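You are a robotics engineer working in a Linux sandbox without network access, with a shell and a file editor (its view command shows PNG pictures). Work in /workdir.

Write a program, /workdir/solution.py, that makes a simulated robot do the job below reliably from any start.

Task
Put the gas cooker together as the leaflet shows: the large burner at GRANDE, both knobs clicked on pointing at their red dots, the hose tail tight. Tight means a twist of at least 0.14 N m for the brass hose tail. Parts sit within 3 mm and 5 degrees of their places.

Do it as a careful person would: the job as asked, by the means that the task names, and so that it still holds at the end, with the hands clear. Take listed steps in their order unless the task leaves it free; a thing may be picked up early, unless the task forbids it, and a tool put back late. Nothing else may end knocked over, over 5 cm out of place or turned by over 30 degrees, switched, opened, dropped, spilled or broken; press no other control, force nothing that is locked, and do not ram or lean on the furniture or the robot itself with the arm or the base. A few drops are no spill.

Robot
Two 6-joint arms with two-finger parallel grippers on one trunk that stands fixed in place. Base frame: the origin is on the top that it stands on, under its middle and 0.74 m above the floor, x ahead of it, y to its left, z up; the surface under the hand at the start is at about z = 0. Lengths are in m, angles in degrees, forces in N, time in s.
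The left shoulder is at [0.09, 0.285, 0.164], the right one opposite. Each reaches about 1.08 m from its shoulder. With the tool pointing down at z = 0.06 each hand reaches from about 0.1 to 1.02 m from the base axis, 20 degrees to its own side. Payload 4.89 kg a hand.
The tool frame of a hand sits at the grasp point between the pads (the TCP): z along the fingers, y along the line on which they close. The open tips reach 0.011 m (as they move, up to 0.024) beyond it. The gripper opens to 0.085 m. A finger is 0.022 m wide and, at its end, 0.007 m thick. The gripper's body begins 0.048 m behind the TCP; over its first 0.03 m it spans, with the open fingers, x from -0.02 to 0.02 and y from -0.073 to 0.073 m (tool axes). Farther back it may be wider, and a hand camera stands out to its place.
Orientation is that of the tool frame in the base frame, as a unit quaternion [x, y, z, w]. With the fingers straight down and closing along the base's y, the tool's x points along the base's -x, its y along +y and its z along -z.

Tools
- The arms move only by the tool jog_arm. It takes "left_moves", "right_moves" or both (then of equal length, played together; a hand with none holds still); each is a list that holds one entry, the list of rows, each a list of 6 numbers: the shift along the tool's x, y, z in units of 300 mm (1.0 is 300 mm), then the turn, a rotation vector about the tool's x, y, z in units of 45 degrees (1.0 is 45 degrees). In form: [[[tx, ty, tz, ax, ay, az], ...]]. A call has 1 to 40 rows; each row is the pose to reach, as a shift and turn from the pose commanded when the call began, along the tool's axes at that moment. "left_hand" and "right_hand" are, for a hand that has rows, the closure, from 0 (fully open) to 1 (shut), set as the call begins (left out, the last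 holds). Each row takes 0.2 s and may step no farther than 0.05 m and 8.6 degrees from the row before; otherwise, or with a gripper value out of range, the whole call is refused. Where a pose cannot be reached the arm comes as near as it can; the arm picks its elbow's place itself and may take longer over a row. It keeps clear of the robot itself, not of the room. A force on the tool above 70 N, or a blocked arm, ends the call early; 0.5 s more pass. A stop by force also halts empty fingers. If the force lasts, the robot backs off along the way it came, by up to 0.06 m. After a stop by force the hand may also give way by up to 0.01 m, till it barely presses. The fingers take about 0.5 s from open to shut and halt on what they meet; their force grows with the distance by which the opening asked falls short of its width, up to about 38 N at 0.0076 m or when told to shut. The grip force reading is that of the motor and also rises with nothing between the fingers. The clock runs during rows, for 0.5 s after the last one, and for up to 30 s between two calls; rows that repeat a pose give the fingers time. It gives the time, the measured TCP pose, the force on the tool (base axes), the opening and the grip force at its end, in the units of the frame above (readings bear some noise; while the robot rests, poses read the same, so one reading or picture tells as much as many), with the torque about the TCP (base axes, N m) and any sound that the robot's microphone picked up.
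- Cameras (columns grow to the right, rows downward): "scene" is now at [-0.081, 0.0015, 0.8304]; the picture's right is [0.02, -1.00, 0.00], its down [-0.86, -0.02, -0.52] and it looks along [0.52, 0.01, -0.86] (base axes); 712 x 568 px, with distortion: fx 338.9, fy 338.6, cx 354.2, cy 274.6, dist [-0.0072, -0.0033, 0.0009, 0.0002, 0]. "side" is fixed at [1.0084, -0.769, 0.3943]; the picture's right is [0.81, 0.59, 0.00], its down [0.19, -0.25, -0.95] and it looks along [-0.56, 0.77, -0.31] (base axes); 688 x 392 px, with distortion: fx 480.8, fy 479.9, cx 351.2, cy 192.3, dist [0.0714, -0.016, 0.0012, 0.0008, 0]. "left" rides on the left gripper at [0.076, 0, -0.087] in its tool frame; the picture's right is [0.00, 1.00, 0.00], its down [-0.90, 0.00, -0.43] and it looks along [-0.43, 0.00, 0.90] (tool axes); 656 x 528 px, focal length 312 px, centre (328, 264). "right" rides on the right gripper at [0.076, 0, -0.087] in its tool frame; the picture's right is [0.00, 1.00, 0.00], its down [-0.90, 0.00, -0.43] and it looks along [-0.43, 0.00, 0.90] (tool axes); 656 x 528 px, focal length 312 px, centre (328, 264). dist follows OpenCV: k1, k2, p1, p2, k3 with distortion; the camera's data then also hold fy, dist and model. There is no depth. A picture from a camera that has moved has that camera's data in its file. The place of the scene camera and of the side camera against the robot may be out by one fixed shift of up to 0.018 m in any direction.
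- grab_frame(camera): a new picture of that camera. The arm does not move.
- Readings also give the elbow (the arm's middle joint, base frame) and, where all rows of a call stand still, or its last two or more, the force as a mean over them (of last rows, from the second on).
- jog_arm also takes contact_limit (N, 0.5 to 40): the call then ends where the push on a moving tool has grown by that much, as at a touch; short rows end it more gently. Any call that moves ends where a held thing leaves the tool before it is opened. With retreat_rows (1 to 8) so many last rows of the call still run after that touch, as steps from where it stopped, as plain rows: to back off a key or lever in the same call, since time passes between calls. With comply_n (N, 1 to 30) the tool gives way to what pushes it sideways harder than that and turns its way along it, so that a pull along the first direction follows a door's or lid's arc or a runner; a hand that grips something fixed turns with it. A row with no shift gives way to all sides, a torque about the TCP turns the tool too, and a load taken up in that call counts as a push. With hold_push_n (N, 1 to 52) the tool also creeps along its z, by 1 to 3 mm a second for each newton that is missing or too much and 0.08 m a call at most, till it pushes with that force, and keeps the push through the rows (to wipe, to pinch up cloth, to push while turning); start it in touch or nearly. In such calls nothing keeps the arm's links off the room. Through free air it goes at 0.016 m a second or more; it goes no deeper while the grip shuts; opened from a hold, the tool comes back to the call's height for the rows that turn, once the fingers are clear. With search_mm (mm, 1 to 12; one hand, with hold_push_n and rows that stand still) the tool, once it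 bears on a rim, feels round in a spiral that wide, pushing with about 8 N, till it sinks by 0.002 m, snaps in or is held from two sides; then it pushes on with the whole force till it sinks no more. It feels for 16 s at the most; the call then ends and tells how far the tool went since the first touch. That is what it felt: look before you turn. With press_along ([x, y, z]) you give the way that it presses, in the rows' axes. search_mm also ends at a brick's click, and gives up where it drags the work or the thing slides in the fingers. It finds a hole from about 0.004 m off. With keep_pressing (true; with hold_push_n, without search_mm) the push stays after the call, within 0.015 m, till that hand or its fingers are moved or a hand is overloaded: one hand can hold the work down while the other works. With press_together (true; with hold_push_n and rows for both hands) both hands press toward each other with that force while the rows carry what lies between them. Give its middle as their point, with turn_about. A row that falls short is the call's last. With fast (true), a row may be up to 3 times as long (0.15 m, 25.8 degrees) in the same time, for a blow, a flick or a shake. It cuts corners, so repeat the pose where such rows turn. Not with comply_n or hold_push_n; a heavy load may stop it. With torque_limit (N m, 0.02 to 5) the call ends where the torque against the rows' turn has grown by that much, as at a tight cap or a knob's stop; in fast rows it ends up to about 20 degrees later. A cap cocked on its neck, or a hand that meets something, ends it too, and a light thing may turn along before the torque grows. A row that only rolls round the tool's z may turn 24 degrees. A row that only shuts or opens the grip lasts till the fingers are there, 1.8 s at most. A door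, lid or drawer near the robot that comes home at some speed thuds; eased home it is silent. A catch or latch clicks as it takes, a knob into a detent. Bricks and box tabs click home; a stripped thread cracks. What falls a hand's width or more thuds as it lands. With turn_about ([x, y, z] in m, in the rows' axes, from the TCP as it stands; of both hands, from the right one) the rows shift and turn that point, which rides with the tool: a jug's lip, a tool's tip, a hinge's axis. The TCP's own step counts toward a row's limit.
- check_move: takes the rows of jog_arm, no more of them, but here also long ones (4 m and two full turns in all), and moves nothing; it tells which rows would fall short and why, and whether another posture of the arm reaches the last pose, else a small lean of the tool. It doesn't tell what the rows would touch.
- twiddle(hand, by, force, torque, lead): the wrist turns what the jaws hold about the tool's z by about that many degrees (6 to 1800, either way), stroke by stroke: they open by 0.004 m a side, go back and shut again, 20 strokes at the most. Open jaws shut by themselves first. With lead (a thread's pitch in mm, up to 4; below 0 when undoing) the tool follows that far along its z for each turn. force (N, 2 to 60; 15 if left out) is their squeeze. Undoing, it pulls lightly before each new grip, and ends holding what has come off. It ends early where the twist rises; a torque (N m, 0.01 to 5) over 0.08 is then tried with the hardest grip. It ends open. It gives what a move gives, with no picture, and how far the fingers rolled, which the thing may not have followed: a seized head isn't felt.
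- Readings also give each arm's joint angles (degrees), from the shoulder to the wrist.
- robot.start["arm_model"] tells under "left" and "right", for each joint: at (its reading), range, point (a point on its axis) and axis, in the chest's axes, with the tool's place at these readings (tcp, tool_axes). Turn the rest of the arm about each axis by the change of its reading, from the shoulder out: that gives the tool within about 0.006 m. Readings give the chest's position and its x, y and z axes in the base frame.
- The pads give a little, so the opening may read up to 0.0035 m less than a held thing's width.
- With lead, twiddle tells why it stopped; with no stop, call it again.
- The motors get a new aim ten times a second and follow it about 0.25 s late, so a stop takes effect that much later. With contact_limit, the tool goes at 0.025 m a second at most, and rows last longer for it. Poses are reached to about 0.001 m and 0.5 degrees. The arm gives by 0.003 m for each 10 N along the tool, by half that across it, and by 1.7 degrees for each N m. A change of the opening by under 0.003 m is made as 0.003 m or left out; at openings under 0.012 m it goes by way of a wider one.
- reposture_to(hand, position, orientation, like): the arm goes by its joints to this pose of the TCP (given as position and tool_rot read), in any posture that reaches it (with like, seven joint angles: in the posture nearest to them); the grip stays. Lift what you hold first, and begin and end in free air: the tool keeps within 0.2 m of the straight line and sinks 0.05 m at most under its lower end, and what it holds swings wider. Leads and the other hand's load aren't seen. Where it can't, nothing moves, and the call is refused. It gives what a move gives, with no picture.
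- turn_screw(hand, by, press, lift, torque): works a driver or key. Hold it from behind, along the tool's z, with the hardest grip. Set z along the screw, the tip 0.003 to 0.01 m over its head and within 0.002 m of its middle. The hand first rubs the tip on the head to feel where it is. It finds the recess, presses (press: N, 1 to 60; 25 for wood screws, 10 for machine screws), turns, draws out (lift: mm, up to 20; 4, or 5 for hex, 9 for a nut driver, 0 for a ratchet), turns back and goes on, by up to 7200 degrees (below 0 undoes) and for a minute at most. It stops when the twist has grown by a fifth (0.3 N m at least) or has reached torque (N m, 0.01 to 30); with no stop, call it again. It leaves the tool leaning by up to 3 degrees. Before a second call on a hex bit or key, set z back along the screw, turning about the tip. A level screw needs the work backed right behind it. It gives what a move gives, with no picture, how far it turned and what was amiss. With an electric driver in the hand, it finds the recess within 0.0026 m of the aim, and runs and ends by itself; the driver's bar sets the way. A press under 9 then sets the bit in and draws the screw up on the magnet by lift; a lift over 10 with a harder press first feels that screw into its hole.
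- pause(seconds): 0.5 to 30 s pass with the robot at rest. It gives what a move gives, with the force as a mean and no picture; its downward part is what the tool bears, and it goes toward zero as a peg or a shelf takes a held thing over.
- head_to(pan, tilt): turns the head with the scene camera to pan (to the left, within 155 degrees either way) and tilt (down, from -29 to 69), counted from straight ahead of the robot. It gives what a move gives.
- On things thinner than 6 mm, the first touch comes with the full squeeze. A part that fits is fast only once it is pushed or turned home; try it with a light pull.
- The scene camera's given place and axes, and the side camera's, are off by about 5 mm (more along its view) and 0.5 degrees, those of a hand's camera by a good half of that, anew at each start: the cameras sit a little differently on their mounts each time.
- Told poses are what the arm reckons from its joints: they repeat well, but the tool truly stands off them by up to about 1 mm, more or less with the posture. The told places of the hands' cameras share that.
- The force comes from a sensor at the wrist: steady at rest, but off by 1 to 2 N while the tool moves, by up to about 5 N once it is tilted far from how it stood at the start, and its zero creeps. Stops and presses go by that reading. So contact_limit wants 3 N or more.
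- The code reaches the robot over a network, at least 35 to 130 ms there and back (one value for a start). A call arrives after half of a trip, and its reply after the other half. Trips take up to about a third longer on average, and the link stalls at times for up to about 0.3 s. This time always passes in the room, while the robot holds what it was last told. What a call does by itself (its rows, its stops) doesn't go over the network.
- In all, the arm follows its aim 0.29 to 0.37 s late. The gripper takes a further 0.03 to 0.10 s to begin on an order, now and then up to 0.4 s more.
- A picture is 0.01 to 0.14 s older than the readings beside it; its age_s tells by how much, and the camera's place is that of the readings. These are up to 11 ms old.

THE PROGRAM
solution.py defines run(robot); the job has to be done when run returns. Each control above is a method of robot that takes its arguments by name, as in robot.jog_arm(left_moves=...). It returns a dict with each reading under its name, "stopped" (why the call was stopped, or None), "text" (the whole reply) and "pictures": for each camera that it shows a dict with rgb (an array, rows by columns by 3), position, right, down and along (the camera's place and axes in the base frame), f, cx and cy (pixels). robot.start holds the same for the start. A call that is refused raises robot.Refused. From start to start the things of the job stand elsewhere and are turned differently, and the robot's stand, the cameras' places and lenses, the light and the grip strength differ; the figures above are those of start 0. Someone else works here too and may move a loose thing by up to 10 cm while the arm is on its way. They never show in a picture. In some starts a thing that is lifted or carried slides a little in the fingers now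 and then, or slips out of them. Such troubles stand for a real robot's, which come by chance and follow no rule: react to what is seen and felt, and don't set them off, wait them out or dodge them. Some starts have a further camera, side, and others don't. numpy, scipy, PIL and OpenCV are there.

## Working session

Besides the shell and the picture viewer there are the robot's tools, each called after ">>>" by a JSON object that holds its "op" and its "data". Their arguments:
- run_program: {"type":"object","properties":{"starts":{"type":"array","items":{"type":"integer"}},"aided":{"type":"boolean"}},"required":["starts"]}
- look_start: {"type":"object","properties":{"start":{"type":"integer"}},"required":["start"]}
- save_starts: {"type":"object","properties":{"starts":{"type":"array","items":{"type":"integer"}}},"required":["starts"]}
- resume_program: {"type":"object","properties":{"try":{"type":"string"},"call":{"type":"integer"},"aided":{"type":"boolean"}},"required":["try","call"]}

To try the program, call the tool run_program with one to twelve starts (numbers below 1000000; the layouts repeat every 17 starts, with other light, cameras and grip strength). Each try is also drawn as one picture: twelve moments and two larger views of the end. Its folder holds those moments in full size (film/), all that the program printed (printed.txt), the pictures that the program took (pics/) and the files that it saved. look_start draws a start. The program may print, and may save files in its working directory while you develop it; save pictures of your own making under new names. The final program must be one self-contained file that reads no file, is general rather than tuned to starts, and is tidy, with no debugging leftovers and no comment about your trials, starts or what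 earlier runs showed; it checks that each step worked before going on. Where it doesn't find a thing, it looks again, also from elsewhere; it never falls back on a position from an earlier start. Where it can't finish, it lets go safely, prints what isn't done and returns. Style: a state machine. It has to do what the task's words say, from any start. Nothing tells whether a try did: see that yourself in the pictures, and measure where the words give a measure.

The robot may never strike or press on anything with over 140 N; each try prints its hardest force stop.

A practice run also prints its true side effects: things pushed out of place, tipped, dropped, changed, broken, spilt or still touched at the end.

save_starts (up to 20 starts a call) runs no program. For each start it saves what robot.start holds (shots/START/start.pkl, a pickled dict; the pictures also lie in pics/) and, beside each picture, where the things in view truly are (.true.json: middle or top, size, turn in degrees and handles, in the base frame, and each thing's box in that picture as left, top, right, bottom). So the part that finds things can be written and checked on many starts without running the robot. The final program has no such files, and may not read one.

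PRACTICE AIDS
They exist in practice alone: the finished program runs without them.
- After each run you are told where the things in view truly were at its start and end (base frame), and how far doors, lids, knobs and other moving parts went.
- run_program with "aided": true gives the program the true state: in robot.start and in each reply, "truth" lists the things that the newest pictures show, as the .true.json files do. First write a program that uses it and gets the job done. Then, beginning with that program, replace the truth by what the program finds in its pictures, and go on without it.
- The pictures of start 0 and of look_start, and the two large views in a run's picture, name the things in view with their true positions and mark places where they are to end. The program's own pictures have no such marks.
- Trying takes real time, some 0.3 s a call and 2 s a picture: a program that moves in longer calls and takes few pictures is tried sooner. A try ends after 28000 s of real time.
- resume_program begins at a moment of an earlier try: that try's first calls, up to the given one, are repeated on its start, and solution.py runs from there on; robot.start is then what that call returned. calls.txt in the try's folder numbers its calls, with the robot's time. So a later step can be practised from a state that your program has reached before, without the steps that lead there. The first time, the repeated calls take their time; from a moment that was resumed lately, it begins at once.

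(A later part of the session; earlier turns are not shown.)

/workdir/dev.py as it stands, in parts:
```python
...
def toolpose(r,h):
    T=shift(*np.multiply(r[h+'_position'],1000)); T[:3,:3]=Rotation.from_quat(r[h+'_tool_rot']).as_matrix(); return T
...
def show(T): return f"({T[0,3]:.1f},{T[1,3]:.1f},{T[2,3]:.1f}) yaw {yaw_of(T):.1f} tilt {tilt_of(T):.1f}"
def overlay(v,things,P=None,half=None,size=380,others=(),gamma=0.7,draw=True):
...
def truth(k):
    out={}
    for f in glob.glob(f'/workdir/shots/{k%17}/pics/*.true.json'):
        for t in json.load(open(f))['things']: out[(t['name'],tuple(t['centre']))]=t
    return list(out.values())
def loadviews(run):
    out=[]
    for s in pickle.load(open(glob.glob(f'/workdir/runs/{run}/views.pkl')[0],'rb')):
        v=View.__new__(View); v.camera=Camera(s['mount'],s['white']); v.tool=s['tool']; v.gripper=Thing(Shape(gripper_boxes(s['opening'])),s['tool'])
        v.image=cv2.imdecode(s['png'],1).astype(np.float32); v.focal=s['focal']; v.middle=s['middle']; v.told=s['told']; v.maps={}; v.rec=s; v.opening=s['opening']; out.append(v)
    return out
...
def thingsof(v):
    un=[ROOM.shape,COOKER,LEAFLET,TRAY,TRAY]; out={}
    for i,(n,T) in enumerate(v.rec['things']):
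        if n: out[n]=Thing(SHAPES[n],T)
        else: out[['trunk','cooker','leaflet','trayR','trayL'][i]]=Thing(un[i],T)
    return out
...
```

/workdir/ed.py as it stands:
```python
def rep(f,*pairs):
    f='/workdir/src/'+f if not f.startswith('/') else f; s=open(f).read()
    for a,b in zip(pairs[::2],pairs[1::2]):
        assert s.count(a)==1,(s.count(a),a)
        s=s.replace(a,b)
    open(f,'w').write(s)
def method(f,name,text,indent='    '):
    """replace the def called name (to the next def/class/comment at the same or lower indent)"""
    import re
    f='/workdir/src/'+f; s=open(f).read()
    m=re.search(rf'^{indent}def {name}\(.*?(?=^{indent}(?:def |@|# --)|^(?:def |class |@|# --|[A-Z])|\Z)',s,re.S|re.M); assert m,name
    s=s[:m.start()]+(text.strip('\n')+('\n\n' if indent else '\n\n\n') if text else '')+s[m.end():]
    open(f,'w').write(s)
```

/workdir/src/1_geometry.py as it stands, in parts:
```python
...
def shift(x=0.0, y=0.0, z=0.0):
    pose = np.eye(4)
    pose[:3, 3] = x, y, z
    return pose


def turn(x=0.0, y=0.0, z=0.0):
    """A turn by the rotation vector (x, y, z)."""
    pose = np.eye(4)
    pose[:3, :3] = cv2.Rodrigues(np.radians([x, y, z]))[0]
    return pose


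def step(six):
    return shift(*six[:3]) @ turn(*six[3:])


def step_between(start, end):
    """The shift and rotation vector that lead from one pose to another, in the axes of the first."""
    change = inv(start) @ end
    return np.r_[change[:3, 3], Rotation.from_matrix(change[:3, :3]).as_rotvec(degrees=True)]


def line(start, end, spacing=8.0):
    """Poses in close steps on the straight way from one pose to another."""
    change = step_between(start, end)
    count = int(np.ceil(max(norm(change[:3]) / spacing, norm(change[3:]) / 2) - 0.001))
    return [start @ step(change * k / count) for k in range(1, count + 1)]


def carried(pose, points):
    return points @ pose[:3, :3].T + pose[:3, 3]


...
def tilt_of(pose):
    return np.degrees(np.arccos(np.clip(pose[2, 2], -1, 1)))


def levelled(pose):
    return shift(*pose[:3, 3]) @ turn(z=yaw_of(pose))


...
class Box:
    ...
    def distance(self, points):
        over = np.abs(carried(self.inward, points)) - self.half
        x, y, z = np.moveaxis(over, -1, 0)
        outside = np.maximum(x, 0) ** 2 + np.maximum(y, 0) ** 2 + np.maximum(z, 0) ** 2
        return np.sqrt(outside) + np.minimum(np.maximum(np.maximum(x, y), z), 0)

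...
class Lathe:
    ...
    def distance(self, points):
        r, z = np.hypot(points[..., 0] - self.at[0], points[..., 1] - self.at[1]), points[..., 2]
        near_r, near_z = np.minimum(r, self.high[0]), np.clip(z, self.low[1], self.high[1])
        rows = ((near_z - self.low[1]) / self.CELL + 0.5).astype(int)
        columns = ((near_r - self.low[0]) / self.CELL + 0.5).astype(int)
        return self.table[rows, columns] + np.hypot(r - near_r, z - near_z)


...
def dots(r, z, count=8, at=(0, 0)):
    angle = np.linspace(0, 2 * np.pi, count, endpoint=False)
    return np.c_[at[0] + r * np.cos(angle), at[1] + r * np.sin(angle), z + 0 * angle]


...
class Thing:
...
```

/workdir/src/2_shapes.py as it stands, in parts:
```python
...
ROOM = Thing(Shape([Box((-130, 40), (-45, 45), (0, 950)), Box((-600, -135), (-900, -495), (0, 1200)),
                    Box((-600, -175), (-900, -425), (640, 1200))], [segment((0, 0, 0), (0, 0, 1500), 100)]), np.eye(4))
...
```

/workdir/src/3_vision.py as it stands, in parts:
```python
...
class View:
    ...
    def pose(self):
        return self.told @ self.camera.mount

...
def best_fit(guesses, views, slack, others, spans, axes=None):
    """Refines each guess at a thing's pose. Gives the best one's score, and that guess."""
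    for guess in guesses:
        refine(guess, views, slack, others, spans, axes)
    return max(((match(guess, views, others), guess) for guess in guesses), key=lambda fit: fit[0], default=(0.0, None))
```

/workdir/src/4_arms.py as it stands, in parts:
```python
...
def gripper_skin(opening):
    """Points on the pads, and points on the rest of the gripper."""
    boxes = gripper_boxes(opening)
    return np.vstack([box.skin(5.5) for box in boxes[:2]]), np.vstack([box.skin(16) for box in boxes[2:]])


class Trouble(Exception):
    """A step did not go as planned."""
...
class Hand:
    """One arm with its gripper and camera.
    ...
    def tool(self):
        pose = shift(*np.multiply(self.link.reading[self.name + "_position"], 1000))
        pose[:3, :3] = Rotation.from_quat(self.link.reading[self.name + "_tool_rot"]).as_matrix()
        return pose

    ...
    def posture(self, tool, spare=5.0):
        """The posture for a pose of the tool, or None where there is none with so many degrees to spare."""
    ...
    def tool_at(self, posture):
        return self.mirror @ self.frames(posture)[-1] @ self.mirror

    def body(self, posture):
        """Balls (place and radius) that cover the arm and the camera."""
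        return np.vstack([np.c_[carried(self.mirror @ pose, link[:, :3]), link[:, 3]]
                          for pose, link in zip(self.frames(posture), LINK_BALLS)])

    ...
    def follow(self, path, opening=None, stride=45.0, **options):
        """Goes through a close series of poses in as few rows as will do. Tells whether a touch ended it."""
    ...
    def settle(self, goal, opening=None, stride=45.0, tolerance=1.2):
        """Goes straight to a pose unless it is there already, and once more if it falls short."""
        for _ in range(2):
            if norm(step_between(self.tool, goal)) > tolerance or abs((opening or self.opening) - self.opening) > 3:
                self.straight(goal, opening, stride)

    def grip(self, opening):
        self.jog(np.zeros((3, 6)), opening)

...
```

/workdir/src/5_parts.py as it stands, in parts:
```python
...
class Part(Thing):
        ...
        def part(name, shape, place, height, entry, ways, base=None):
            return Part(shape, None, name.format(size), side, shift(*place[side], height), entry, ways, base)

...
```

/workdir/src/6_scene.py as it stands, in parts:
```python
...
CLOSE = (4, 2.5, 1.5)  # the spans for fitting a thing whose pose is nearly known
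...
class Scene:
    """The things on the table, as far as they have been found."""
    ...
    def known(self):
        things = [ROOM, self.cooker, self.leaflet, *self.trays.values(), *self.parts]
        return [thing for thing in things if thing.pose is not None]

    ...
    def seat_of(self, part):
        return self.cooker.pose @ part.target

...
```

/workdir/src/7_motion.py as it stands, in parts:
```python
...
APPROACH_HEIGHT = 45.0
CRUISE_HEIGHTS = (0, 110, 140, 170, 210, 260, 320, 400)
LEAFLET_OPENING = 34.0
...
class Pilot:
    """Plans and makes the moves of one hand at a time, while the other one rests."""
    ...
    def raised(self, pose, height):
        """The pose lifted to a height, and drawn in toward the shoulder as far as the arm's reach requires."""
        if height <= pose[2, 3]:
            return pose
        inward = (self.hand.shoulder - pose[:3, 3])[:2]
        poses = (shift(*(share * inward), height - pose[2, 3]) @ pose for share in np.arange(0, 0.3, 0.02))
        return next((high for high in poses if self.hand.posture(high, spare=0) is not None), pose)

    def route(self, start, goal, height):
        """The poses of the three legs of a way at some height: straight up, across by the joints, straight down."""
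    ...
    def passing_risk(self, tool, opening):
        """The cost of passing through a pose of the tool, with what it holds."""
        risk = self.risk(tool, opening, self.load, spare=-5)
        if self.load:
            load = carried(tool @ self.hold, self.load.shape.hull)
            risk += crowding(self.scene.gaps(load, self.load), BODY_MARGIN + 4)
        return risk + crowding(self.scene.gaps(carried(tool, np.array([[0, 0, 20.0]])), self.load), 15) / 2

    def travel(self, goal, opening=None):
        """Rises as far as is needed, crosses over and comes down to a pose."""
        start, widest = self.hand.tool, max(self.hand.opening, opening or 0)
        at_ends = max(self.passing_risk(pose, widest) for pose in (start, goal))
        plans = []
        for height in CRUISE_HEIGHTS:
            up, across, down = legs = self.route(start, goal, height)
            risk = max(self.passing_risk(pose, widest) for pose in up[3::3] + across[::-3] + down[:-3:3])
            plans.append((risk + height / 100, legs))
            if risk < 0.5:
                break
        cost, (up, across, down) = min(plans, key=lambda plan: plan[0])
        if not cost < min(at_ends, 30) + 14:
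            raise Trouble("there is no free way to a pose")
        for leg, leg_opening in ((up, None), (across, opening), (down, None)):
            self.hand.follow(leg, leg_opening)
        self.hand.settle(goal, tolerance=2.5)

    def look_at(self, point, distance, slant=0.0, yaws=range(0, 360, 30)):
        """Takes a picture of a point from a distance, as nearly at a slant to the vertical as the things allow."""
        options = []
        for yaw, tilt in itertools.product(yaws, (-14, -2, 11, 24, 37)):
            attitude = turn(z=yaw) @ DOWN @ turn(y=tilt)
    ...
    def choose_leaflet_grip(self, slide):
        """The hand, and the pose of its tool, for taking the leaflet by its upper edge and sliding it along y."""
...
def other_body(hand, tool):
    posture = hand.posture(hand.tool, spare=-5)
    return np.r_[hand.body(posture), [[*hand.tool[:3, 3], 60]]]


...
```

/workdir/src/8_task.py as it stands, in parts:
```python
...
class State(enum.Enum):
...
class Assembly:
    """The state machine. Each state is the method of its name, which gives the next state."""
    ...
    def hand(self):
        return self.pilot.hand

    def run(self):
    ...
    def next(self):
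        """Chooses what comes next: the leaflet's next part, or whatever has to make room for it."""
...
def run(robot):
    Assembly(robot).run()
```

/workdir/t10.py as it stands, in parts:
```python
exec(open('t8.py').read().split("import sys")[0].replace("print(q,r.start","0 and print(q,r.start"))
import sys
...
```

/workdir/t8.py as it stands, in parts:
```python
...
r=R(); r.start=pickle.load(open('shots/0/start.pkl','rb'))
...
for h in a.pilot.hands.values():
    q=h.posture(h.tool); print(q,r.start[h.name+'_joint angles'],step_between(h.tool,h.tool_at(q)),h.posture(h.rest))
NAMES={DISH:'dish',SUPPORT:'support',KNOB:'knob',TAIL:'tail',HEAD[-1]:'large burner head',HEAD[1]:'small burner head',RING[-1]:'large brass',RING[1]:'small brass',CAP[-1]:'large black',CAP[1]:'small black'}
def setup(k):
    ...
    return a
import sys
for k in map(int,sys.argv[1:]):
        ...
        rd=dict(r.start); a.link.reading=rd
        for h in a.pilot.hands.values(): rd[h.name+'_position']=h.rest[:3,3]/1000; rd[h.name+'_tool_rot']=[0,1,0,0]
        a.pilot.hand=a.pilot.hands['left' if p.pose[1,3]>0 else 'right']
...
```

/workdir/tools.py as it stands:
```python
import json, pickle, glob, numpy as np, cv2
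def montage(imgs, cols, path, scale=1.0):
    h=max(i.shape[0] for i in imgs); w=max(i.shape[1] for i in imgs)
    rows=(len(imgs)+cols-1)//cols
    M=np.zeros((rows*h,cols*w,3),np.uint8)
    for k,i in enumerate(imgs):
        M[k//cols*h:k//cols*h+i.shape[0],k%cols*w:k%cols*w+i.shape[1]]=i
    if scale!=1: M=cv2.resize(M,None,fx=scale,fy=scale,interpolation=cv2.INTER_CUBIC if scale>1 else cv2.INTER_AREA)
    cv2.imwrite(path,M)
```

```bash
cd /workdir && cat > t11.py <<'EOF'
exec(open('t8.py').read().split("import sys")[0].replace("print(q,r.start","0 and print(q,r.start"))
import sys
def parts_of_risk(p,tool,opening):
    h=p.hand; posture=h.posture(tool,-5)
    if posture is None: return 'unreach'
    pads, rest = (carried(tool, skin) for skin in gripper_skin(round(opening)))
    arm, other = h.body(posture), p.other(h)
    oa = other_body(other, tuple(other.tool.ravel().round(1)))
    between = norm(arm[:, None, :3] - oa[:, :3], axis=2) - arm[:, 3:] - oa[:, 3]
    out=[]
    for t in p.scene.known():
        nm=getattr(t,'name',None) or {id(ROOM):'room',id(p.scene.leaflet):'leaflet',id(p.scene.cooker):'cooker'}.get(id(t),'tray')
        for lab,pts,rad in (('pad',pads,0),('rest',rest,0),('arm',arm[:,:3],arm[:,3])):
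            g=t.distance(pts)-rad
            if g.min()<10: out.append(f'{nm}/{lab}{g.argmin()} {g.min():.0f}')
    if between.min()<25: out.append(f'other {between.min():.0f}')
    return out
if __name__=='__main__':
  for k in map(int,sys.argv[1:]):
    a=setup(k); a.leaflet_home=a.scene.leaflet.pose[1,3]
    rd=dict(r.start); a.link.reading=rd
    for h in a.pilot.hands.values(): rd[h.name+'_position']=h.rest[:3,3]/1000; rd[h.name+'_tool_rot']=[0,1,0,0]
    s=a.next(); print(k,s,a.slide_by,show(a.scene.leaflet.pose))
    h,g=a.pilot.choose_leaflet_grip(a.slide_by or 40); p=a.pilot; p.hand=h
    goal=g@shift(z=-45); print(h.name,show(goal),h.posture(goal),p.passing_risk(goal,85),parts_of_risk(p,goal,85))
    for height in CRUISE_HEIGHTS:
        up,across,down=p.route(h.tool,goal,height)
        ps=up[3::3] + across[::-3] + down[:-3:3]; rs=[p.passing_risk(q,85) for q in ps]; i=np.argmax(rs)
        print(height,len(up),len(across),len(down),round(rs[i],1),show(ps[i]),parts_of_risk(p,ps[i],85))
EOF
python3 t11.py 0 4; grep -n "TROUBLE" runs/018_start{3,6}/log.txt | head -20
```

```text
0 State.FIND 30 (279.1,-39.3,0.0) yaw -5.6 tilt 0.0
left (116.9,97.3,302.8) yaw 84.4 tilt 150.0 [ 76.56 -28.09 124.7  -10.69 -28.2   21.77] 0.0 []
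0 0 174 0 44.0 (155.3,94.1,339.8) yaw 89.0 tilt 153.6 ['room/arm96 -7']
110 0 174 0 44.0 (155.3,94.1,339.8) yaw 89.0 tilt 153.6 ['room/arm96 -7']
140 0 174 0 44.0 (155.3,94.1,339.8) yaw 89.0 tilt 153.6 ['room/arm96 -7']
170 0 174 0 44.0 (155.3,94.1,339.8) yaw 89.0 tilt 153.6 ['room/arm96 -7']
210 0 174 0 44.0 (155.3,94.1,339.8) yaw 89.0 tilt 153.6 ['room/arm96 -7']
260 0 174 0 44.0 (155.3,94.1,339.8) yaw 89.0 tilt 153.6 ['room/arm96 -7']
320 0 171 3 37.2 (155.3,95.7,355.7) yaw 89.1 tilt 153.7 ['room/arm96 -5']
400 0 160 13 16.3 (155.6,101.7,427.1) yaw 89.5 tilt 153.9 ['room/arm96 -0']
4 State.FIND 100 (303.1,-122.7,0.0) yaw 0.9 tilt 0.0
left (126.4,69.5,301.1) yaw 38.5 tilt 146.8 [ 72.98 -30.38 130.48 -24.6  -23.07  25.29] 0.0 []
0 0 180 0 0.0 (126.4,69.5,301.1) yaw 38.5 tilt 146.8 []
110 0 180 0 0.0 (126.4,69.5,301.1) yaw 38.5 tilt 146.8 []
140 0 180 0 0.0 (126.4,69.5,301.1) yaw 38.5 tilt 146.8 []
170 0 180 0 0.0 (126.4,69.5,301.1) yaw 38.5 tilt 146.8 []
210 0 180 0 0.0 (126.4,69.5,301.1) yaw 38.5 tilt 146.8 []
260 0 180 0 0.0 (126.4,69.5,301.1) yaw 38.5 tilt 146.8 []
320 0 178 3 0.0 (126.4,69.5,320.0) yaw 38.5 tilt 146.8 []
400 0 166 13 0.0 (126.4,69.5,400.0) yaw 38.5 tilt 146.8 []
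runs/018_start3/log.txt:88:  TROUBLE there is no free way to a pose
runs/018_start3/log.txt:377:  TROUBLE stopped in row 4 (left hand): the held thing left the tool; the commanded pose is now the measured one
runs/018_start3/log.txt:717:  TROUBLE there is no free way to a pose
runs/018_start3/log.txt:721:  TROUBLE there is no free way to a pose
runs/018_start3/log.txt:725:  TROUBLE there is no free way to a pose
runs/018_start3/log.txt:729:  TROUBLE there is no free way to a pose
runs/018_start3/log.txt:733:  TROUBLE there is no free way to a pose
runs/018_start3/log.txt:737:  TROUBLE there is no free way to a pose
runs/018_start3/log.txt:741:  TROUBLE there is no free way to a pose
runs/018_start6/log.txt:407:  TROUBLE the fingers did not close on it
runs/018_start6/log.txt:540:  TROUBLE there is no free way to a pose
runs/018_start6/log.txt:544:  TROUBLE there is no free way to a pose
runs/018_start6/log.txt:548:  TROUBLE there is no free way to a pose
runs/018_start6/log.txt:552:  TROUBLE there is no free way to a pose
runs/018_start6/log.txt:556:  TROUBLE there is no free way to a pose
runs/018_start6/log.txt:560:  TROUBLE there is no free way to a pose
runs/018_start6/log.txt:564:  TROUBLE there is no free way to a pose
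runs/018_start6/log.txt:568:  TROUBLE there is no free way to a pose
```

```bash
cd /workdir && sed -n 395,412p runs/018_start6/log.txt | cut -c1-230; echo ...; sed -n 520,545p runs/018_start6/log.txt | cut -c1-230; tail -22 runs/018_start6/log.txt | cut -c1-200
```

```text
APPROACH the large burner's pan support cpu 35
     grip cost 0.7 own 0.0 lean 0 yaw -45 open 21 cpu 0.1
   #178 t315 jog r n4 {'right_hand': 0.75} [ 434.1 -434.3  117.4] F [-0.1, -0.9, 0.2] Tz 0.02 w 21.6 pan -23.2 j7 21.8 
   #179 look 49
     fit  0.66 v1 (405.2,-404.3,3.9) y-0.1 t0.2 moved [ 0.3 -0.2 -0.5 -0.1 -0.2  0. ]
     fit  0.67 v2 (405.0,-404.2,4.2) y-0.1 t0.1 moved [-0.2  0.1  0.4  0.   0.1 -0. ]
     grip cost 1.2 own 0.0 lean 0 yaw -45 open 21 cpu 0.0
TAKE the large burner's pan support cpu 36
   #180 t317 jog r n2 {'right_hand': 0.75} [ 434.3 -433.1  112. ] F [-0.1, -0.6, 0.5] Tz 0.01 w 21.6 pan -23.2 j7 21.9 
   #181 t320 jog r n9 {'contact_limit': 5} [ 433.4 -433.4   73.4] F [-1.5, -1.5, 2.3] Tz 0.02 w 21.1 pan -22.9 j7 22.2 
   #182 t321 jog r n3 {'right_hand': 1.0} [ 433.3 -433.4   72.3] F [0.0, -0.7, 0.5] Tz -0.01 w 0.0 pan -22.9 j7 22.6 
   #183 t323 jog r n3 {'right_hand': 0.75} [ 433.3 -433.4   72.4] F [-0.5, -1.0, 1.1] Tz 0.02 w 20.9 pan -22.9 j7 22.6 
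  TROUBLE the fingers did not close on it
RECOVER the large burner's pan support cpu 36
   #184 t325 jog r n5  [ 433.1 -433.3  117.4] F [0.0, -0.5, -0.4] Tz 0.0 w 20.9 pan -22.9 j7 22.6 
NEXT the large burner's pan support cpu 36
FIND the large burner's pan support cpu 36
   #185 t326 jog r n4 {'right_hand': 0.0} [ 433.6 -454.   162. ] F [0.3, -0.6, -0.5] Tz 0.0 w 84.7 pan -29.9 j7 29.5 
...
  misfit [ 1.4 -1.8  0.4  0.1]
RELEASE the large burner's knob cpu 44
   #236 t425 jog r n3 {'right_hand': 0.74} [555.4  18.9 106.6] F [0.2, -0.5, 0.3] Tz 0.01 w 21.6 pan 29.2 j7 -57.9 
   #237 t427 jog r n7  [556.   18.2 143. ] F [0.1, -0.6, -0.4] Tz -0.02 w 21.6 pan 29.0 j7 -58.1 
CHECK the large burner's knob cpu 44
   #238 t429 jog r n3 {'right_hand': 0.0} [556.   18.3 142.8] F [0.1, -0.6, -0.3] Tz -0.02 w 85.1 pan 29.0 j7 -58.1 
   #239 look 61
     fit cooker 0.79 v1 (506.7,-59.9,-0.0) y177.2 t0.0 moved [ 0.   0.   0.  -0.   0.   0.1]
     fit  0.81 v1 (555.8,19.7,67.2) y176.8 t0.9 moved [ 0.1  1.3  2.6  0.9 -0.2 -0.3]
  misfit [ 0.  -0.8  0.9 -0.4]
NEXT the large burner's knob cpu 45
SLIDE the small burner's knob cpu 45
   #240 t434 jog r n16 {'right_hand': 0.0} [ 331.5 -250.3  601.2] F [0.3, -0.4, 0.1] Tz 0.01 w 85.1 pan 7.2 j7 6.9 
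   #241 t438 jog l n13 {'left_hand': 0.6} [104.  125.4 399.9] F [2.0, -1.1, -1.1] Tz 0.11 w 33.7 pan 78.7 j7 -11.2 
   #242 t439 jog l n4  [103.4 125.1 303.1] F [1.9, -0.9, -0.1] Tz 0.11 w 33.7 pan 79.0 j7 -11.0 
   #243 t442 jog l n11 {'contact_limit': 4} [126.4 125.5 263. ] F [1.7, -0.7, -0.2] Tz 0.09 w 33.7 pan 73.8 j7 -16.7 
   #244 t444 jog l n3 {'left_hand': 1.0} [126.5 125.5 263.5] F [2.7, -0.8, 1.4] Tz 0.11 w 2.9 pan 73.9 j7 -16.6 
   #245 t445 jog l n2 {'contact_limit': 15} [126.2 116.5 263.4] F [0.8, 1.1, 0.0] Tz 0.05 w 2.9 pan 74.4 j7 -15.9 
   #246 t447 jog l n3 {'left_hand': 0.6} [126.  116.  263.6] F [1.4, -0.3, -0.8] Tz 0.04 w 34.1 pan 74.5 j7 -15.8 
   #247 t448 jog l n5  [104.  115.1 302.9] F [1.8, -0.3, -1.0] Tz 0.05 w 34.1 pan 78.9 j7 -10.9 
  TROUBLE there is no free way to a pose
RECOVER the small burner's knob cpu 47
NEXT the small burner's knob cpu 47
FIND the small burner's knob cpu 47
  TROUBLE there is no free way to a pose
RECOVER the small burner's knob cpu 48
RECOVER the small burner's knob cpu 51
NEXT the small burner's knob cpu 51
FIND the small burner's knob cpu 51
  TROUBLE there is no free way to a pose
RECOVER the small burner's knob cpu 52
NEXT the small burner's knob cpu 52
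FIND the small burner's knob cpu 52
  TROUBLE there is no free way to a pose
RECOVER the small burner's knob cpu 53
LEAVE the small burner's knob cpu 53
END cpu 53.563230515 []
  final the large burner's drip dish [ 0.7 -0.4  0.1  0. ]
  final the small burner's drip dish [ 0.5 -0.2  0.1  0. ]
  final the small burner head [ 0.2 -0.1  0.4  0. ]
  final the large burner head [ 0.2 -0.2  0.4  0. ]
  final the large flame ring [ 0.3 -0.4  2.1  0. ]
  final the small flame ring [ 0.1 -0.6  3.2  0. ]
  final the small burner cap [ 0.5 -0.3  0.1  0. ]
  final the large burner cap [ 0.7 -0.8  0.6  0. ]
  final the large burner's pan support [ 0.3 -0.5  0.1  0. ]
  final the small burner's pan support [0.3 0.1 0.3 0. ]
  final the large burner's knob [ 0.  -0.8  0.9 -0.4]
```

```bash
cd /workdir && sed -n 360,412p runs/018_start3/log.txt | cut -c1-230; echo ...; sed -n 700,720p runs/018_start3/log.txt | cut -c1-330
```

```text
FIND the small burner cap cpu 33
   #165 t310 jog l n12 {'left_hand': 0.0} [357.7 283.9  86.2] F [0.1, -0.6, 0.3] Tz -0.03 w 84.8 pan -3.7 j7 26.1 
   #166 look 45
     fit  0.75 v1 (306.6,254.9,0.1) y0.0 t4.1 moved [ 0.  -0.3 -2.1  0.  -1.2  0. ]
     fit  0.85 v1 (405.2,343.5,3.6) y-0.3 t0.1 moved [-0.3  0.2  1.3  0.2  0.  -0.2]
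APPROACH the small burner cap cpu 33
     grip cost 0.8 own 0.0 lean 0 yaw 0 open 58 cpu 0.1
   #167 t312 jog l n6 {'left_hand': 0.32} [304.9 255.9  70.8] F [0.9, 0.3, 0.0] Tz -0.02 w 57.9 pan 7.0 j7 7.1 
   #168 look 46
     fit  0.59 v1 (307.4,254.9,2.7) y0.0 t6.9 moved [-1.  -0.   2.6  0.3 -2.9 -0. ]
     fit  0.68 v2 (308.2,255.3,2.4) y-0.5 t13.4 moved [ 0.7  0.4 -0.3  2.5 -6.2 -0.7]
     grip cost 4.3 own 0.6 lean 8 yaw -0 open 58 cpu 0.1
TAKE the small burner cap cpu 33
   #169 t314 jog l n2 {'left_hand': 0.32} [305.4 253.6  68.9] F [-0.4, 0.1, 0.3] Tz -0.03 w 57.9 pan 10.7 j7 10.0 
   #170 t316 jog l n9 {'contact_limit': 5} [305.5 254.3  28.9] F [-0.4, -0.3, 0.3] Tz -0.03 w 57.9 pan 10.0 j7 9.4 
   #171 t318 jog l n3 {'left_hand': 1.0} [305.5 254.3  29. ] F [-0.4, -0.2, 0.4] Tz -0.03 w 41.9 pan 10.0 j7 9.4 
   #172 t320 jog l n4  [305.5 254.3  48.7] F [-0.6, -0.5, -0.4] Tz -0.05 w 0.3 pan 10.0 j7 9.4 ['stopped in row 4 (left hand): the held thing left the tool; the commanded pose is now the measured one']
  TROUBLE stopped in row 4 (left hand): the held thing left the tool; the commanded pose is now the measured one
RECOVER the small burner cap cpu 33
   #173 t321 jog l n5  [305.1 254.4  94.1] F [-0.1, 0.1, -0.5] Tz -0.06 w 0.0 pan 10.0 j7 9.4 
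NEXT the small burner cap cpu 33
FIND the small burner cap cpu 33
   #174 t323 jog l n4 {'left_hand': 0.0} [366.8 254.3  86.2] F [-0.8, -0.9, -0.1] Tz -0.05 w 85.1 pan 5.0 j7 5.1 
   #175 look 47
     fit  0.68 v1 (308.5,254.1,0.7) y0.0 t0.0 moved [ 0.2 -0.3 -2.3  0.   0.   0. ]
     fit  0.77 v1 (405.3,343.3,3.6) y-0.2 t0.1 moved [-0.2 -0.   1.3  0.2 -0.  -0.1]
APPROACH the small burner cap cpu 34
     grip cost 4.9 own 2.2 lean 0 yaw -90 open 58 cpu 0.6
   #176 t328 jog l n13 {'left_hand': 0.32} [308.6 254.6  73.5] F [0.8, -0.8, -0.1] Tz -0.04 w 58.2 pan 6.9 j7 -83.5 
   #177 look 48
     fit  0.52 v1 (308.5,253.1,0.9) y0.0 t0.9 moved [-0.   0.   0.2 -0.7 -0.5 -0. ]
     fit  0.66 v2 (310.8,253.2,0.2) y0.3 t12.6 moved [  2.3   0.1  -0.8  -3.7 -11.3   0.3]
     grip cost 36.2 own 5.1 lean 8 yaw -74 open 58 cpu 1.3
   #178 t331 jog l n4 {'left_hand': 0.32} [305.2 252.2  74.1] F [0.6, -0.3, -0.3] Tz -0.04 w 58.2 pan 12.5 j7 -61.6 
   #179 look 49
     fit  0.58 v1 (311.2,253.4,0.8) y0.3 t14.2 moved [ 0.5  1.1  0.6 -0.8 -1.4 -0. ]
     fit  0.68 v3 (311.9,254.1,2.9) y1.3 t23.0 moved [ 1.2  0.6  1.9  5.  -9.8 -0.1]
     grip cost 32.4 own 15.8 lean 30 yaw 28 open 58 cpu 1.0
   #180 t336 jog l n15 {'left_hand': 0.32} [309.7 260.   77.2] F [0.3, 0.1, 0.1] Tz -0.04 w 58.2 pan -8.2 j7 19.2 
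   #181 look 50
     fit  0.79 v1 (312.2,254.0,2.8) y1.2 t23.6 moved [ 0.2 -0.1 -0.3 -0.1 -0.6 -0. ]
     fit  0.71 v4 (312.0,254.1,3.1) y1.3 t23.6 moved [-0.   0.1  0.4  0.1  0.   0. ]
     grip cost 22.2 own 15.8 lean 30 yaw 28 open 58 cpu 1.0
TAKE the small burner cap cpu 39
   #182 t339 jog l n2 {'left_hand': 0.32} [309.7 259.1  72.8] F [0.1, -0.4, 1.2] Tz -0.04 w 58.2 pan -8.1 j7 19.5 
   #183 t342 jog l n9 {'contact_limit': 5} [309.3 259.8  32.5] F [-0.5, -0.2, 1.0] Tz 0.0 w 58.2 pan -8.3 j7 19.3 
   #184 t344 jog l n3 {'left_hand': 1.0} [309.3 259.8  32.6] F [-0.4, -0.2, 1.5] Tz 0.0 w 41.6 pan -8.3 j7 19.3 
   #185 t345 jog l n4  [309.1 259.8  52.3] F [-0.1, -0.6, -0.6] Tz -0.05 w 41.6 pan -8.3 j7 19.3 
CARRY the small burner cap cpu 39
   #186 t349 jog l n12  [ 497.1 -102.6  153.2] F [-0.8, -0.7, 0.5] Tz -0.03 w 41.6 pan 29.2 j7 60.2 
SET the small burner cap cpu 39
   #187 look 51
     fit  0.82 v1 (487.9,-108.9,125.1) y4.3 t0.1 moved ('in axes', array([ 0.2, -0. ,  0.2,  0. ,  0.1, -0. ]))
...
   #325 look 82
     fit cooker 0.95 v1 (440.4,-34.2,-0.0) y-85.5 t0.0 moved [-13.6   2.   -0.    0.   -0.   -2.5]
     fit  0.95 v1 (289.9,-9.2,-0.0) y-2.0 t0.0 moved [ 3.8  1.  -0.   0.  -0.   1. ]
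   #326 t712 jog l n6 {'left_hand': 0.0} [491.3  47.  204.3] F [-0.2, -0.5, 0.2] Tz -0.05 w 85.1 pan 27.4 j7 12.3 
   #327 look 83
   #328 t715 jog l n9 {'left_hand': 0.0} [483.4  79.1 204. ] F [-0.3, 0.0, -0.5] Tz -0.05 w 85.1 pan 25.5 j7 70.4 
   #329 look 84
     fit cooker 0.89 v2 (440.5,-33.7,-0.0) y-85.5 t0.0 moved [-0.5  0.1  0.   0.   0.  -0. ]
     fit  0.81 v2 (460.6,56.7,91.2) y34.5 t4.1 moved [-0.5 -0.7 -0.3 -0.5  3.   0. ]
     fit  0.72 v3 (457.8,55.5,65.4) y94.8 t0.2 moved [-0.4  0.5  0.3 -0.5 -0.2  0.1]
     fit  0.72 v3 (473.7,-120.4,65.5) y-85.9 t0.1 moved [ 0.8  0.4 -0.4  0.1 -0.1  0. ]
     fit  0.73 v3 (355.0,4.1,66.7) y-85.6 t0.4 moved [-0.4 -0.8 -0.3 -0.  -0.  -0.1]
     fit  0.74 v3 (362.2,-85.6,67.0) y-85.9 t0.5 moved [ 0.9 -0.3 -0.2  0.5  0.2 -0.3]
     fit  0.34 v3 (583.9,-153.2,68.4) y-42.9 t0.4 moved [ 0.  -0.6  0.7 -0.   0.4  0. ]
  inspected [('dish', [0.5, -0.5, 0.2, 0.0]), ('dish', [0.6, -0.7, 0.6, 0.0]), ('head', [0.6, -0.4, 0.1, 0.0]), ('head', [0.6, -0.6, 0.8, 0.0]), ('ring', [0.3, -0.3, 0.6, 0.0]), ('ring', [0.3, -0.0, 0.3, 0.0]), ('cap', [1.1, -0.5, 0.3, 0.0]), ('cap', [1.3, -1.8, 4.1, 0.0]), ('support', [1.7, -0.6, 0.2, 0.3]), ('support', [1.0, -
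NEXT  cpu 65
SLIDE  cpu 65
  TROUBLE there is no free way to a pose
RECOVER  cpu 66
NEXT  cpu 66
SLIDE  cpu 66
```

```bash
cd /workdir && sed -n 412,424p runs/018_start6/log.txt | cut -c1-200; python3 - <<'EOF'
from dev import *
for k in range(17):
    print(k,[(t['name'][:11],round(t['size'][2]*1000),round(t['centre'][2]*1000)) for t in truth(k) if 'cap' in t['name'] or 'head' in t['name'] or 'ring' in t['name']])
EOF
cat ed.py build.sh
```

```text
   #185 t326 jog r n4 {'right_hand': 0.0} [ 433.6 -454.   162. ] F [0.3, -0.6, -0.5] Tz 0.0 w 84.7 pan -29.9 j7 29.5 
   #186 look 50
     fit  0.73 v1 (490.6,-359.1,3.7) y2.9 t0.2 moved [-0.4 -0.9  0.7 -0.2 -0.1  0.2]
     fit  0.04 v1 (511.7,-420.4,3.0) y35.7 t0.7 moved [ 0.4 -0.6  0.  -0.6  0.5  0.7]
     fit  0.02 v1 (487.2,-302.1,3.0) y78.1 t0.5 moved [ 0.1 -0.2 -0.  -0.4  0.3  0. ]
     fit  0.79 v1 (605.6,-280.4,3.1) y70.4 t1.2 moved [ 0.  -0.5  0.2 -0.2  0.2  0.2]
APPROACH the large burner's pan support cpu 37
     grip cost 0.7 own 0.0 lean 0 yaw -42 open 21 cpu 0.1
   #187 t329 jog r n4 {'right_hand': 0.75} [ 521.4 -385.7  116.2] F [-0.2, -0.9, 0.1] Tz 0.01 w 21.1 pan -12.5 j7 29.6 
   #188 look 51
     fit  0.69 v1 (490.9,-359.0,4.0) y2.9 t0.1 moved [ 0.3  0.   0.3  0.1 -0.  -0.1]
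     fit  0.71 v2 (490.8,-359.1,3.7) y2.9 t0.2 moved [-0.1 -0.  -0.3 -0.1  0.   0. ]
     grip cost 0.9 own 0.0 lean 0 yaw -42 open 21 cpu 0.0
0 [('large burne', 23, 17), ('large brass', 15, 12), ('large black', 14, 7), ('small burne', 23, 16), ('small brass', 15, 12), ('small black', 14, 9)]
1 [('large burne', 23, 17), ('large brass', 15, 12), ('large black', 14, 7), ('small burne', 23, 16), ('small brass', 15, 12), ('small black', 14, 13)]
2 [('large burne', 23, 17), ('large brass', 15, 12), ('large black', 14, 12), ('small burne', 23, 16), ('small brass', 15, 12), ('small black', 14, 13)]
3 [('large burne', 23, 17), ('large brass', 15, 12), ('large black', 14, 12), ('small burne', 23, 16), ('small brass', 15, 12), ('small black', 14, 9)]
4 [('large burne', 23, 17), ('large brass', 15, 12), ('large black', 14, 7), ('small burne', 23, 17), ('small brass', 15, 12), ('small black', 14, 7)]
5 [('large burne', 23, 17), ('large brass', 15, 12), ('large black', 14, 10), ('small burne', 23, 17), ('small brass', 15, 12), ('small black', 14, 12)]
6 [('large burne', 23, 17), ('large brass', 15, 12), ('large black', 14, 12), ('small burne', 23, 16), ('small brass', 15, 8), ('small black', 14, 13)]
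7 [('large burne', 23, 17), ('large brass', 15, 12), ('large black', 14, 10), ('small burne', 23, 17), ('small brass', 15, 12), ('small black', 14, 11)]
8 [('large burne', 23, 17), ('large brass', 15, 12), ('large black', 14, 7), ('small burne', 23, 17), ('small brass', 15, 12), ('small black', 14, 11)]
9 [('large burne', 23, 17), ('large brass', 15, 12), ('large black', 14, 12), ('small burne', 23, 17), ('small brass', 15, 12), ('small black', 14, 7)]
10 [('large burne', 23, 17), ('large brass', 15, 12), ('large black', 14, 12), ('small burne', 23, 17), ('small brass', 15, 13), ('small black', 14, 9)]
11 [('large burne', 23, 17), ('large brass', 15, 12), ('large black', 14, 7), ('small burne', 23, 17), ('small brass', 15, 12), ('small black', 14, 12)]
12 [('large burne', 23, 17), ('large brass', 15, 12), ('large black', 14, 12), ('small burne', 23, 17), ('small brass', 15, 12), ('small black', 14, 7)]
13 [('large burne', 23, 17), ('large brass', 15, 12), ('large black', 14, 12), ('small burne', 23, 17), ('small brass', 15, 12), ('small black', 14, 13)]
14 [('large burne', 23, 17), ('large brass', 15, 12), ('large black', 14, 12), ('small burne', 23, 17), ('small brass', 15, 12), ('small black', 14, 12)]
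15 [('large burne', 23, 17), ('large brass', 15, 12), ('large black', 14, 12), ('small burne', 23, 17), ('small brass', 15, 12), ('small black', 14, 12)]
16 [('large burne', 23, 17), ('large brass', 15, 12), ('large black', 14, 7), ('small burne', 23, 16), ('small brass', 15, 12), ('small black', 14, 7)]
def rep(f,*pairs):
    f='/workdir/src/'+f if not f.startswith('/') else f; s=open(f).read()
    for a,b in zip(pairs[::2],pairs[1::2]):
        assert s.count(a)==1,(s.count(a),a)
        s=s.replace(a,b)
    open(f,'w').write(s)
def method(f,name,text,indent='    '):
    """replace the def called name (to the next def/class/comment at the same or lower indent)"""
    import re
    f='/workdir/src/'+f; s=open(f).read()
    m=re.search(rf'^{indent}def {name}\(.*?(?=^{indent}(?:def |@|# --)|^(?:def |class |@|# --|[A-Z])|\Z)',s,re.S|re.M); assert m,name
    s=s[:m.start()]+(text.strip('\n')+('\n\n' if indent else '\n\n\n') if text else '')+s[m.end():]
    open(f,'w').write(s)
#!/bin/bash
# usage: build.sh [final | hookfile]
cd /workdir
cat src/[0-9]_*.py | cat -s | python3 -c "
import sys,re
s=sys.stdin.read()
s=re.sub(r'\n+(?=(def |class |@|# -----))', '\n\n\n', s)
s=re.sub(r'(\n@[^\n]*)\n+', r'\1\n', s)
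s=re.sub(r'(\n# -----[^\n]*)\n+', r'\1\n\n', s)
s=re.sub(r'(\n(?:    [^\n]*))\n\n(?=[A-Z_]+(?:, [A-Z_]+)* = )', r'\1\n\n\n', s)
sys.stdout.write(s.rstrip()+'\n')" > solution.py
if [ "$1" != final ]; then cat devwrap.py >> solution.py; [ -n "$1" ] && cat "$1" >> solution.py; fi
python3 -m py_compile solution.py && wc -l solution.py
```

```bash
cd /workdir && python3 - <<'EOF'
from ed import *
method('7_motion.py','route','''
    def route(self, start, goal, height, bulge):
        """The poses of the three legs of a way: straight up to a height, across by the joints, straight down."""
        top, over = self.raised(start, height), self.raised(goal, height)
        first, last = self.hand.posture(top, spare=-5), self.hand.posture(over, spare=0)
        if first is None or last is None:
            raise Trouble("a pose is out of reach")
        share = np.linspace(0, 1, int((norm(last - first) + 3 * norm(bulge)) / 0.6) + 2)[1:, None]
        across = first + share * (last - first) + np.sin(np.pi * share) * bulge
        return line(start, top), [self.hand.tool_at(posture) for posture in across], line(over, goal)
''')
method('7_motion.py','travel','''
    def travel(self, goal, opening=None):
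        """Rises as far as is needed, crosses over, in a bow if need be, and comes down to a pose."""
        start, widest = self.hand.tool, max(self.hand.opening, opening or 0)
        at_ends = min(max(self.passing_risk(pose, widest) for pose in (start, goal)), 30)

        def risk(way, bound):
            up, across, down = self.route(start, goal, *way)
            worst = 0
            for pose in across[::-3] + up[3::3] + down[:-3:3]:
                if worst < bound:
                    worst = max(worst, self.passing_risk(pose, widest) - at_ends / 2)
            return worst

        heights = [0] + [height for height in CRUISE_HEIGHTS if height > min(start[2, 3], goal[2, 3])]
        cost, way = cheapest([(height / 200 + norm(bulge) / 8, (height, bulge)) for height in heights for bulge in BULGES], risk)
        if cost > at_ends / 2 + 16:
            raise Trouble("there is no free way to a pose")
        for leg, leg_opening in zip(self.route(start, goal, *way), (None, opening, None)):
            self.hand.follow(leg, leg_opening)
        self.hand.settle(goal, tolerance=2.5)
''')
rep('7_motion.py','CRUISE_HEIGHTS = (0, 110, 140, 170, 210, 260, 320, 400)','''CRUISE_HEIGHTS = (110, 140, 170, 210, 260, 320, 400, 500)
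BULGES = [np.zeros(6)] + [size * joint for size in (12, -12, 25, -25) for joint in np.eye(6)[:5]]''')
EOF
cat > fake.py <<'EOF'
"""kinematic dry run with perfect perception"""
exec(open('t11.py').read().split("if __name__")[0])
class Fake:
    class Refused(Exception): pass
    def __init__(s): s.start=dict(r.start); s.rd=dict(r.start); s.a=None; s.rows=0
    def jog_arm(s,**k):
        h='left' if 'left_moves' in k else 'right'; rows=np.array(k[h+'_moves'][0])*[300,300,300,45,45,45]; T=toolpose(s.rd,h)
        prev=T
        for row in rows:
            P=T@step(row); d=step_between(prev,P); prev=P
            assert norm(d[:3])<50 and norm(d[3:])<8.6,d
        s.rows+=len(rows)
        s.rd=dict(s.rd); s.rd[h+'_position']=P[:3,3]/1000; s.rd[h+'_tool_rot']=Rotation.from_matrix(P[:3,:3]).as_quat()
        if h+'_hand' in k:
            w=(1-k[h+'_hand'])*85
            if w<1: w=s.a.grip.width if s.a.grip else 3
            s.rd[h+'_width']=w/1000
        s.rd['stopped']=None; s.rd['text']='heard snap'; return s.rd
    def twiddle(s,**k): s.rd=dict(s.rd,text='rose to the torque asked for'); return s.rd
class V:
    def __init__(s,t): s.tool=t
Hand.look=lambda s:V(s.tool)
for n in('find_cooker','find_leaflet','follow_cooker','sight','measure','review','find_tray'): setattr(Scene,n,lambda s,*a,**k:1)
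def _sits(s,p,*a):
    p.pose=s.seat_of(p)@turn(z=0); return True
Scene.sits=_sits; Scene.sort_pairs=lambda s:0
Assembly.see_hold=lambda s,v:setattr(s.part,'pose',s.hand.tool@s.pilot.hold)
refine=lambda *a,**k:0; match=lambda *a,**k:1
OUT=[]
_tr=Pilot.travel; _ch=cheapest; LAST=[None]
def cheapest(o,f):
    LAST[0]=_ch(o,f); return LAST[0]
def tr(s,goal,opening=None):
    import inspect
    try: _tr(s,goal,opening)
    finally:
        c,w=LAST[0]
        if c>5 or (w and norm(w[1])): OUT.append(f"{ST[0]}:{s.hand.name[0]}{c:.0f}h{w and w[0]}"+(f"b{np.abs(w[1]).argmax()}:{w[1].sum():.0f}" if w and norm(w[1]) else ''))
Pilot.travel=tr
ST=['']
def _wrap(name):
    f=getattr(Assembly,name)
    def g(self):
        ST[0]=name[:4]+(self.part.name.split()[-1][:3] if self.part else '')
        if name=='slide': OUT.append(f'SLIDE{self.slide_by:.0f}')
        if name=='take' and self.part.stage is not None: OUT.append('STAGE'+self.part.name.split()[-1])
        if name=='take' and self.grip.cost>5: OUT.append(f'G{self.grip.cost:.0f}'+self.part.name.split()[-1])
        return f(self)
    setattr(Assembly,name,g)
for _s in State:
    if _s is not State.END: _wrap(_s.name.lower())
import builtins
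def print(*a):
    if 'put together' not in str(a): OUT.append('!!'+str(a[0]))
for k in map(int,sys.argv[1:]):
    t0=time.time(); OUT.clear(); f=Fake(); b=setup(k); a=Assembly(f); f.a=a; a.scene=a.pilot.scene=b.scene; a.run()
    builtins.print(k,' '.join(OUT),'| rows',f.rows,'cpu',round(time.time()-t0),flush=True)
EOF
(python3 fake.py 0 1 2 3 4 5 6 7 8 > /tmp/a.txt 2>&1 & python3 fake.py 9 10 11 12 13 14 15 16 > /tmp/b.txt 2>&1; wait); cut -c1-600 /tmp/a.txt /tmp/b.txt
```

```text
Traceback (most recent call last):
  File "/workdir/fake.py", line 56, in <module>
    t0=time.time(); OUT.clear(); f=Fake(); b=setup(k); a=Assembly(f); f.a=a; a.scene=a.pilot.scene=b.scene; a.run()
                                                                                                            ~~~~~^^
  File "<string>", line 1233, in run
  File "/workdir/fake.py", line 48, in g
    return f(self)
  File "<string>", line 1245, in survey
  File "<string>", line 1003, in use
  File "/workdir/fake.py", line 37, in tr
    c,w=LAST[0]
    ^^^
TypeError: cannot unpack non-iterable NoneType object
Traceback (most recent call last):
  File "/workdir/fake.py", line 56, in <module>
    t0=time.time(); OUT.clear(); f=Fake(); b=setup(k); a=Assembly(f); f.a=a; a.scene=a.pilot.scene=b.scene; a.run()
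                                                                                                            ~~~~~^^
  File "<string>", line 1233, in run
  File "/workdir/fake.py", line 48, in g
    return f(self)
  File "<string>", line 1245, in survey
  File "<string>", line 1003, in use
  File "/workdir/fake.py", line 37, in tr
    c,w=LAST[0]
    ^^^
TypeError: cannot unpack non-iterable NoneType object
```

```bash
cd /workdir && python3 - <<'EOF'
s=open('fake.py').read()
s=s.replace("for k in map(int,sys.argv[1:]):","import dev; dev.cheapest=cheapest; dev.refine=refine; dev.match=match; dev.print=print\nfor k in map(int,sys.argv[1:]):")
open('fake.py','w').write(s)
EOF
cat > fakeall.sh <<'EOF'
(python3 fake.py 0 1 2 3 4 5 6 7 8 > /tmp/a.txt 2>&1 & python3 fake.py 9 10 11 12 13 14 15 16 > /tmp/b.txt 2>&1; wait); cut -c1-600 /tmp/a.txt /tmp/b.txt
EOF
bash fakeall.sh
```

```text
0 STAGEcap SLIDE30 sliddis:l3h0b1:-25 sliddis:l2h0b1:-12 SLIDE-30 slid:l3h0b1:-25 slid:l3h0b1:-25 | rows 1392 cpu 22
1  | rows 1227 cpu 12
2 surv:l506h0b0:-12 !!the survey: there is no free way to a pose surv:l506h0b0:-12 !!the survey: there is no free way to a pose surv:l506h0b0:-12 !!the survey: there is no free way to a pose surv:l506h0b0:-12 !!the survey: there is no free way to a pose leav:l506h0b0:-12 !!while leaving: there is no free way to a pose !!Not done: the large burner's drip dish, the small burner's drip dish, the small burner head, the large burner head, the large flame ring, the small flame ring, the small burner cap, the large burner cap, the large burner's pan support, the small burner's pan support, the large 
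3 SLIDE30 sliddis:l3h210b1:-12 sliddis:l2h0b1:-12 SLIDE-30 slid:l2h0b1:-12 slid:l3h0b1:-25 | rows 1498 cpu 24
4 STAGEcap SLIDE100 sliddis:l3h260b1:-12 SLIDE-100 slid:l2h0b1:-12 | rows 1509 cpu 21
5 SLIDE20 sliddis:l2h0b1:-12 sliddis:l2h0b1:-12 | rows 1281 cpu 15
6 G7cap SLIDE-10 slidkno:l2h0b1:-12 slidkno:l3h0b1:-25 | rows 1365 cpu 22
7 SLIDE40 sliddis:l3h320b1:-12 sliddis:l2h0b1:-12 SLIDE-40 slid:l3h0b1:-25 slid:l3h0b1:-25 | rows 1350 cpu 22
8 SLIDE30 sliddis:l3h210b1:-12 sliddis:l2h0b1:-12 SLIDE-30 slid:l3h0b1:-25 slid:l3h0b1:-25 | rows 1339 cpu 26
9  | rows 1226 cpu 11
10 STAGEcap SLIDE70 sliddis:l3h0b1:-25 SLIDE-70 slid:l2h0b0:-12 slid:l3h0b1:-25 | rows 1432 cpu 23
11  | rows 1213 cpu 12
12 STAGEcap SLIDE50 sliddis:l3h0b1:-25 sliddis:l2h0b0:-12 SLIDE-50 slid:l3h0b0:-25 slid:l3h0b1:-25 | rows 1404 cpu 26
13 SLIDE20 sliddis:l2h0b1:-12 sliddis:l2h0b1:-12 | rows 1277 cpu 15
14 SLIDE70 sliddis:l3h320b1:-12 sliddis:l2h0b0:-12 SLIDE-40 slidtai:l3h260b1:-12 slidtai:l3h0b1:-25 SLIDE-30 slid:l3h0b1:-25 slid:l3h0b1:-25 | rows 1573 cpu 33
15 surv:l12h0 G7dish | rows 1222 cpu 21
16 apprcap:r2h0b1:12 | rows 1250 cpu 12
```

```bash
cd /workdir && cat hook_room.py; ls runs | head -30; ls view | head -30
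```

```text
def run(robot):
    ims=[]
    for pan,tilt in ((-90,10),(-150,10),(90,10),(150,10)):
        robot.head_to(pan=pan,tilt=tilt)
        p=robot.grab_frame(camera='scene')['pictures']['scene']; ims.append(p['rgb'][:,:,::-1])
        pickle.dump(p,open(f'room{pan}.pkl','wb'))
    cv2.imwrite('room.png',np.vstack([np.hstack(ims[:2]),np.hstack(ims[2:])]))
002_start0
003_start0
004_start0
005_start0
006_start0
007_start0
008_start0
009_start0
010_start0
010_start1
010_start10
010_start11
010_start2
010_start3
010_start4
010_start5
010_start6
010_start7
010_start8
010_start9
011_start1
012_start1
013_start1
014_start1
015_start1
016_start0
016_start1
016_start2
016_start3
016_start4
a.png
b.png
c.png
m1.png
m2.png
```

View /workdir/start0/pics/000_side.png

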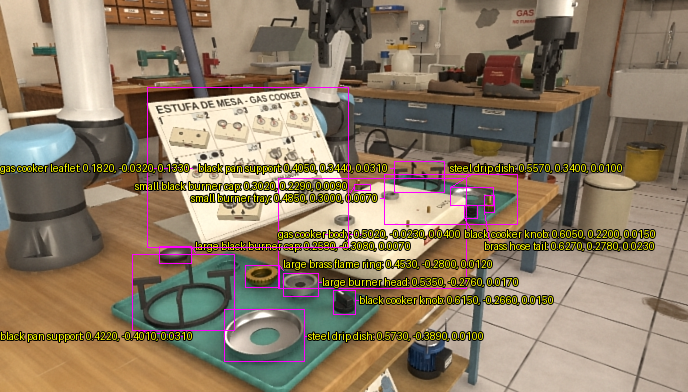

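```bash
cd /workdir && python3 - <<'EOF'
from ed import *
rep('7_motion.py','at_ends = min(max(self.passing_risk(pose, widest) for pose in (start, goal)), 30)','at_ends = max(min(self.passing_risk(start, widest), 1000), min(self.passing_risk(goal, widest), 30))')
EOF
cat > t12.py <<'EOF'
from dev import *
vs=loadviews('018_start3')
for idx in ([45,46],[47,48],[47,48,49,50]):
    th=thingsof(vs[idx[-1]]); p=th['the small burner cap']; others=[t for t in th.values() if t is not p]
    views=[vs[i] for i in idx]; middle=p.shape.edges[:,:3].mean(0)
    print(idx,show(p.pose))
    base=levelled(p.pose@shift(*middle))
    for ang,n in((0,1),(12,6),(24,8)):
        res=[]
        for ax in dots(1,0,n):
            g=Thing(p.shape,base@turn(*(ang*ax))@shift(*-middle))
            for _ in range(2): s,g=best_fit([g],views,(3,3,3,8,8,.01),others,CLOSE)
            res.append(f"{s:.2f}/{tilt_of(g.pose):.0f}/z{g.pose[2,3]:.0f}")
        print('  ',ang,res)
ims=[overlay(vs[i],[thingsof(vs[i])['the small burner cap']],draw=False,size=300) for i in (45,46,47,48)]
cv2.imwrite('view/a.png',np.hstack(ims))
EOF
python3 t12.py
```

```text
[45, 46] (306.6,254.9,0.1) yaw 0.0 tilt 4.1
   0 ['0.67/14/z2']
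   12 ['0.68/14/z2', '0.54/6/z1', '0.56/6/z2', '0.67/13/z2', '0.67/14/z2', '0.67/14/z2']
   24 ['0.67/13/z2', '0.57/9/z2', '0.56/10/z1', '0.57/7/z2', '0.68/13/z2', '0.68/14/z2', '0.67/14/z2', '0.68/14/z2']
[47, 48] (308.5,254.1,0.7) yaw 0.0 tilt 0.0
   0 ['0.66/12/z0']
   12 ['0.64/11/z-0', '0.58/6/z0', '0.59/8/z-0', '0.66/12/z0', '0.66/12/z0', '0.65/12/z-0']
   24 ['0.60/9/z1', '0.57/7/z-1', '0.56/8/z-1', '0.59/8/z-1', '0.66/13/z0', '0.66/13/z0', '0.71/23/z3', '0.70/23/z3']
[47, 48, 49, 50] (311.9,254.1,2.9) yaw 1.3 tilt 23.0
   0 ['0.68/16/z1']
   12 ['0.69/15/z1', '0.69/14/z1', '0.69/14/z1', '0.69/16/z1', '0.68/16/z1', '0.69/16/z2']
   24 ['0.70/18/z2', '0.69/14/z1', '0.68/11/z1', '0.69/14/z1', '0.69/15/z1', '0.69/16/z2', '0.70/23/z3', '0.70/23/z3']
```

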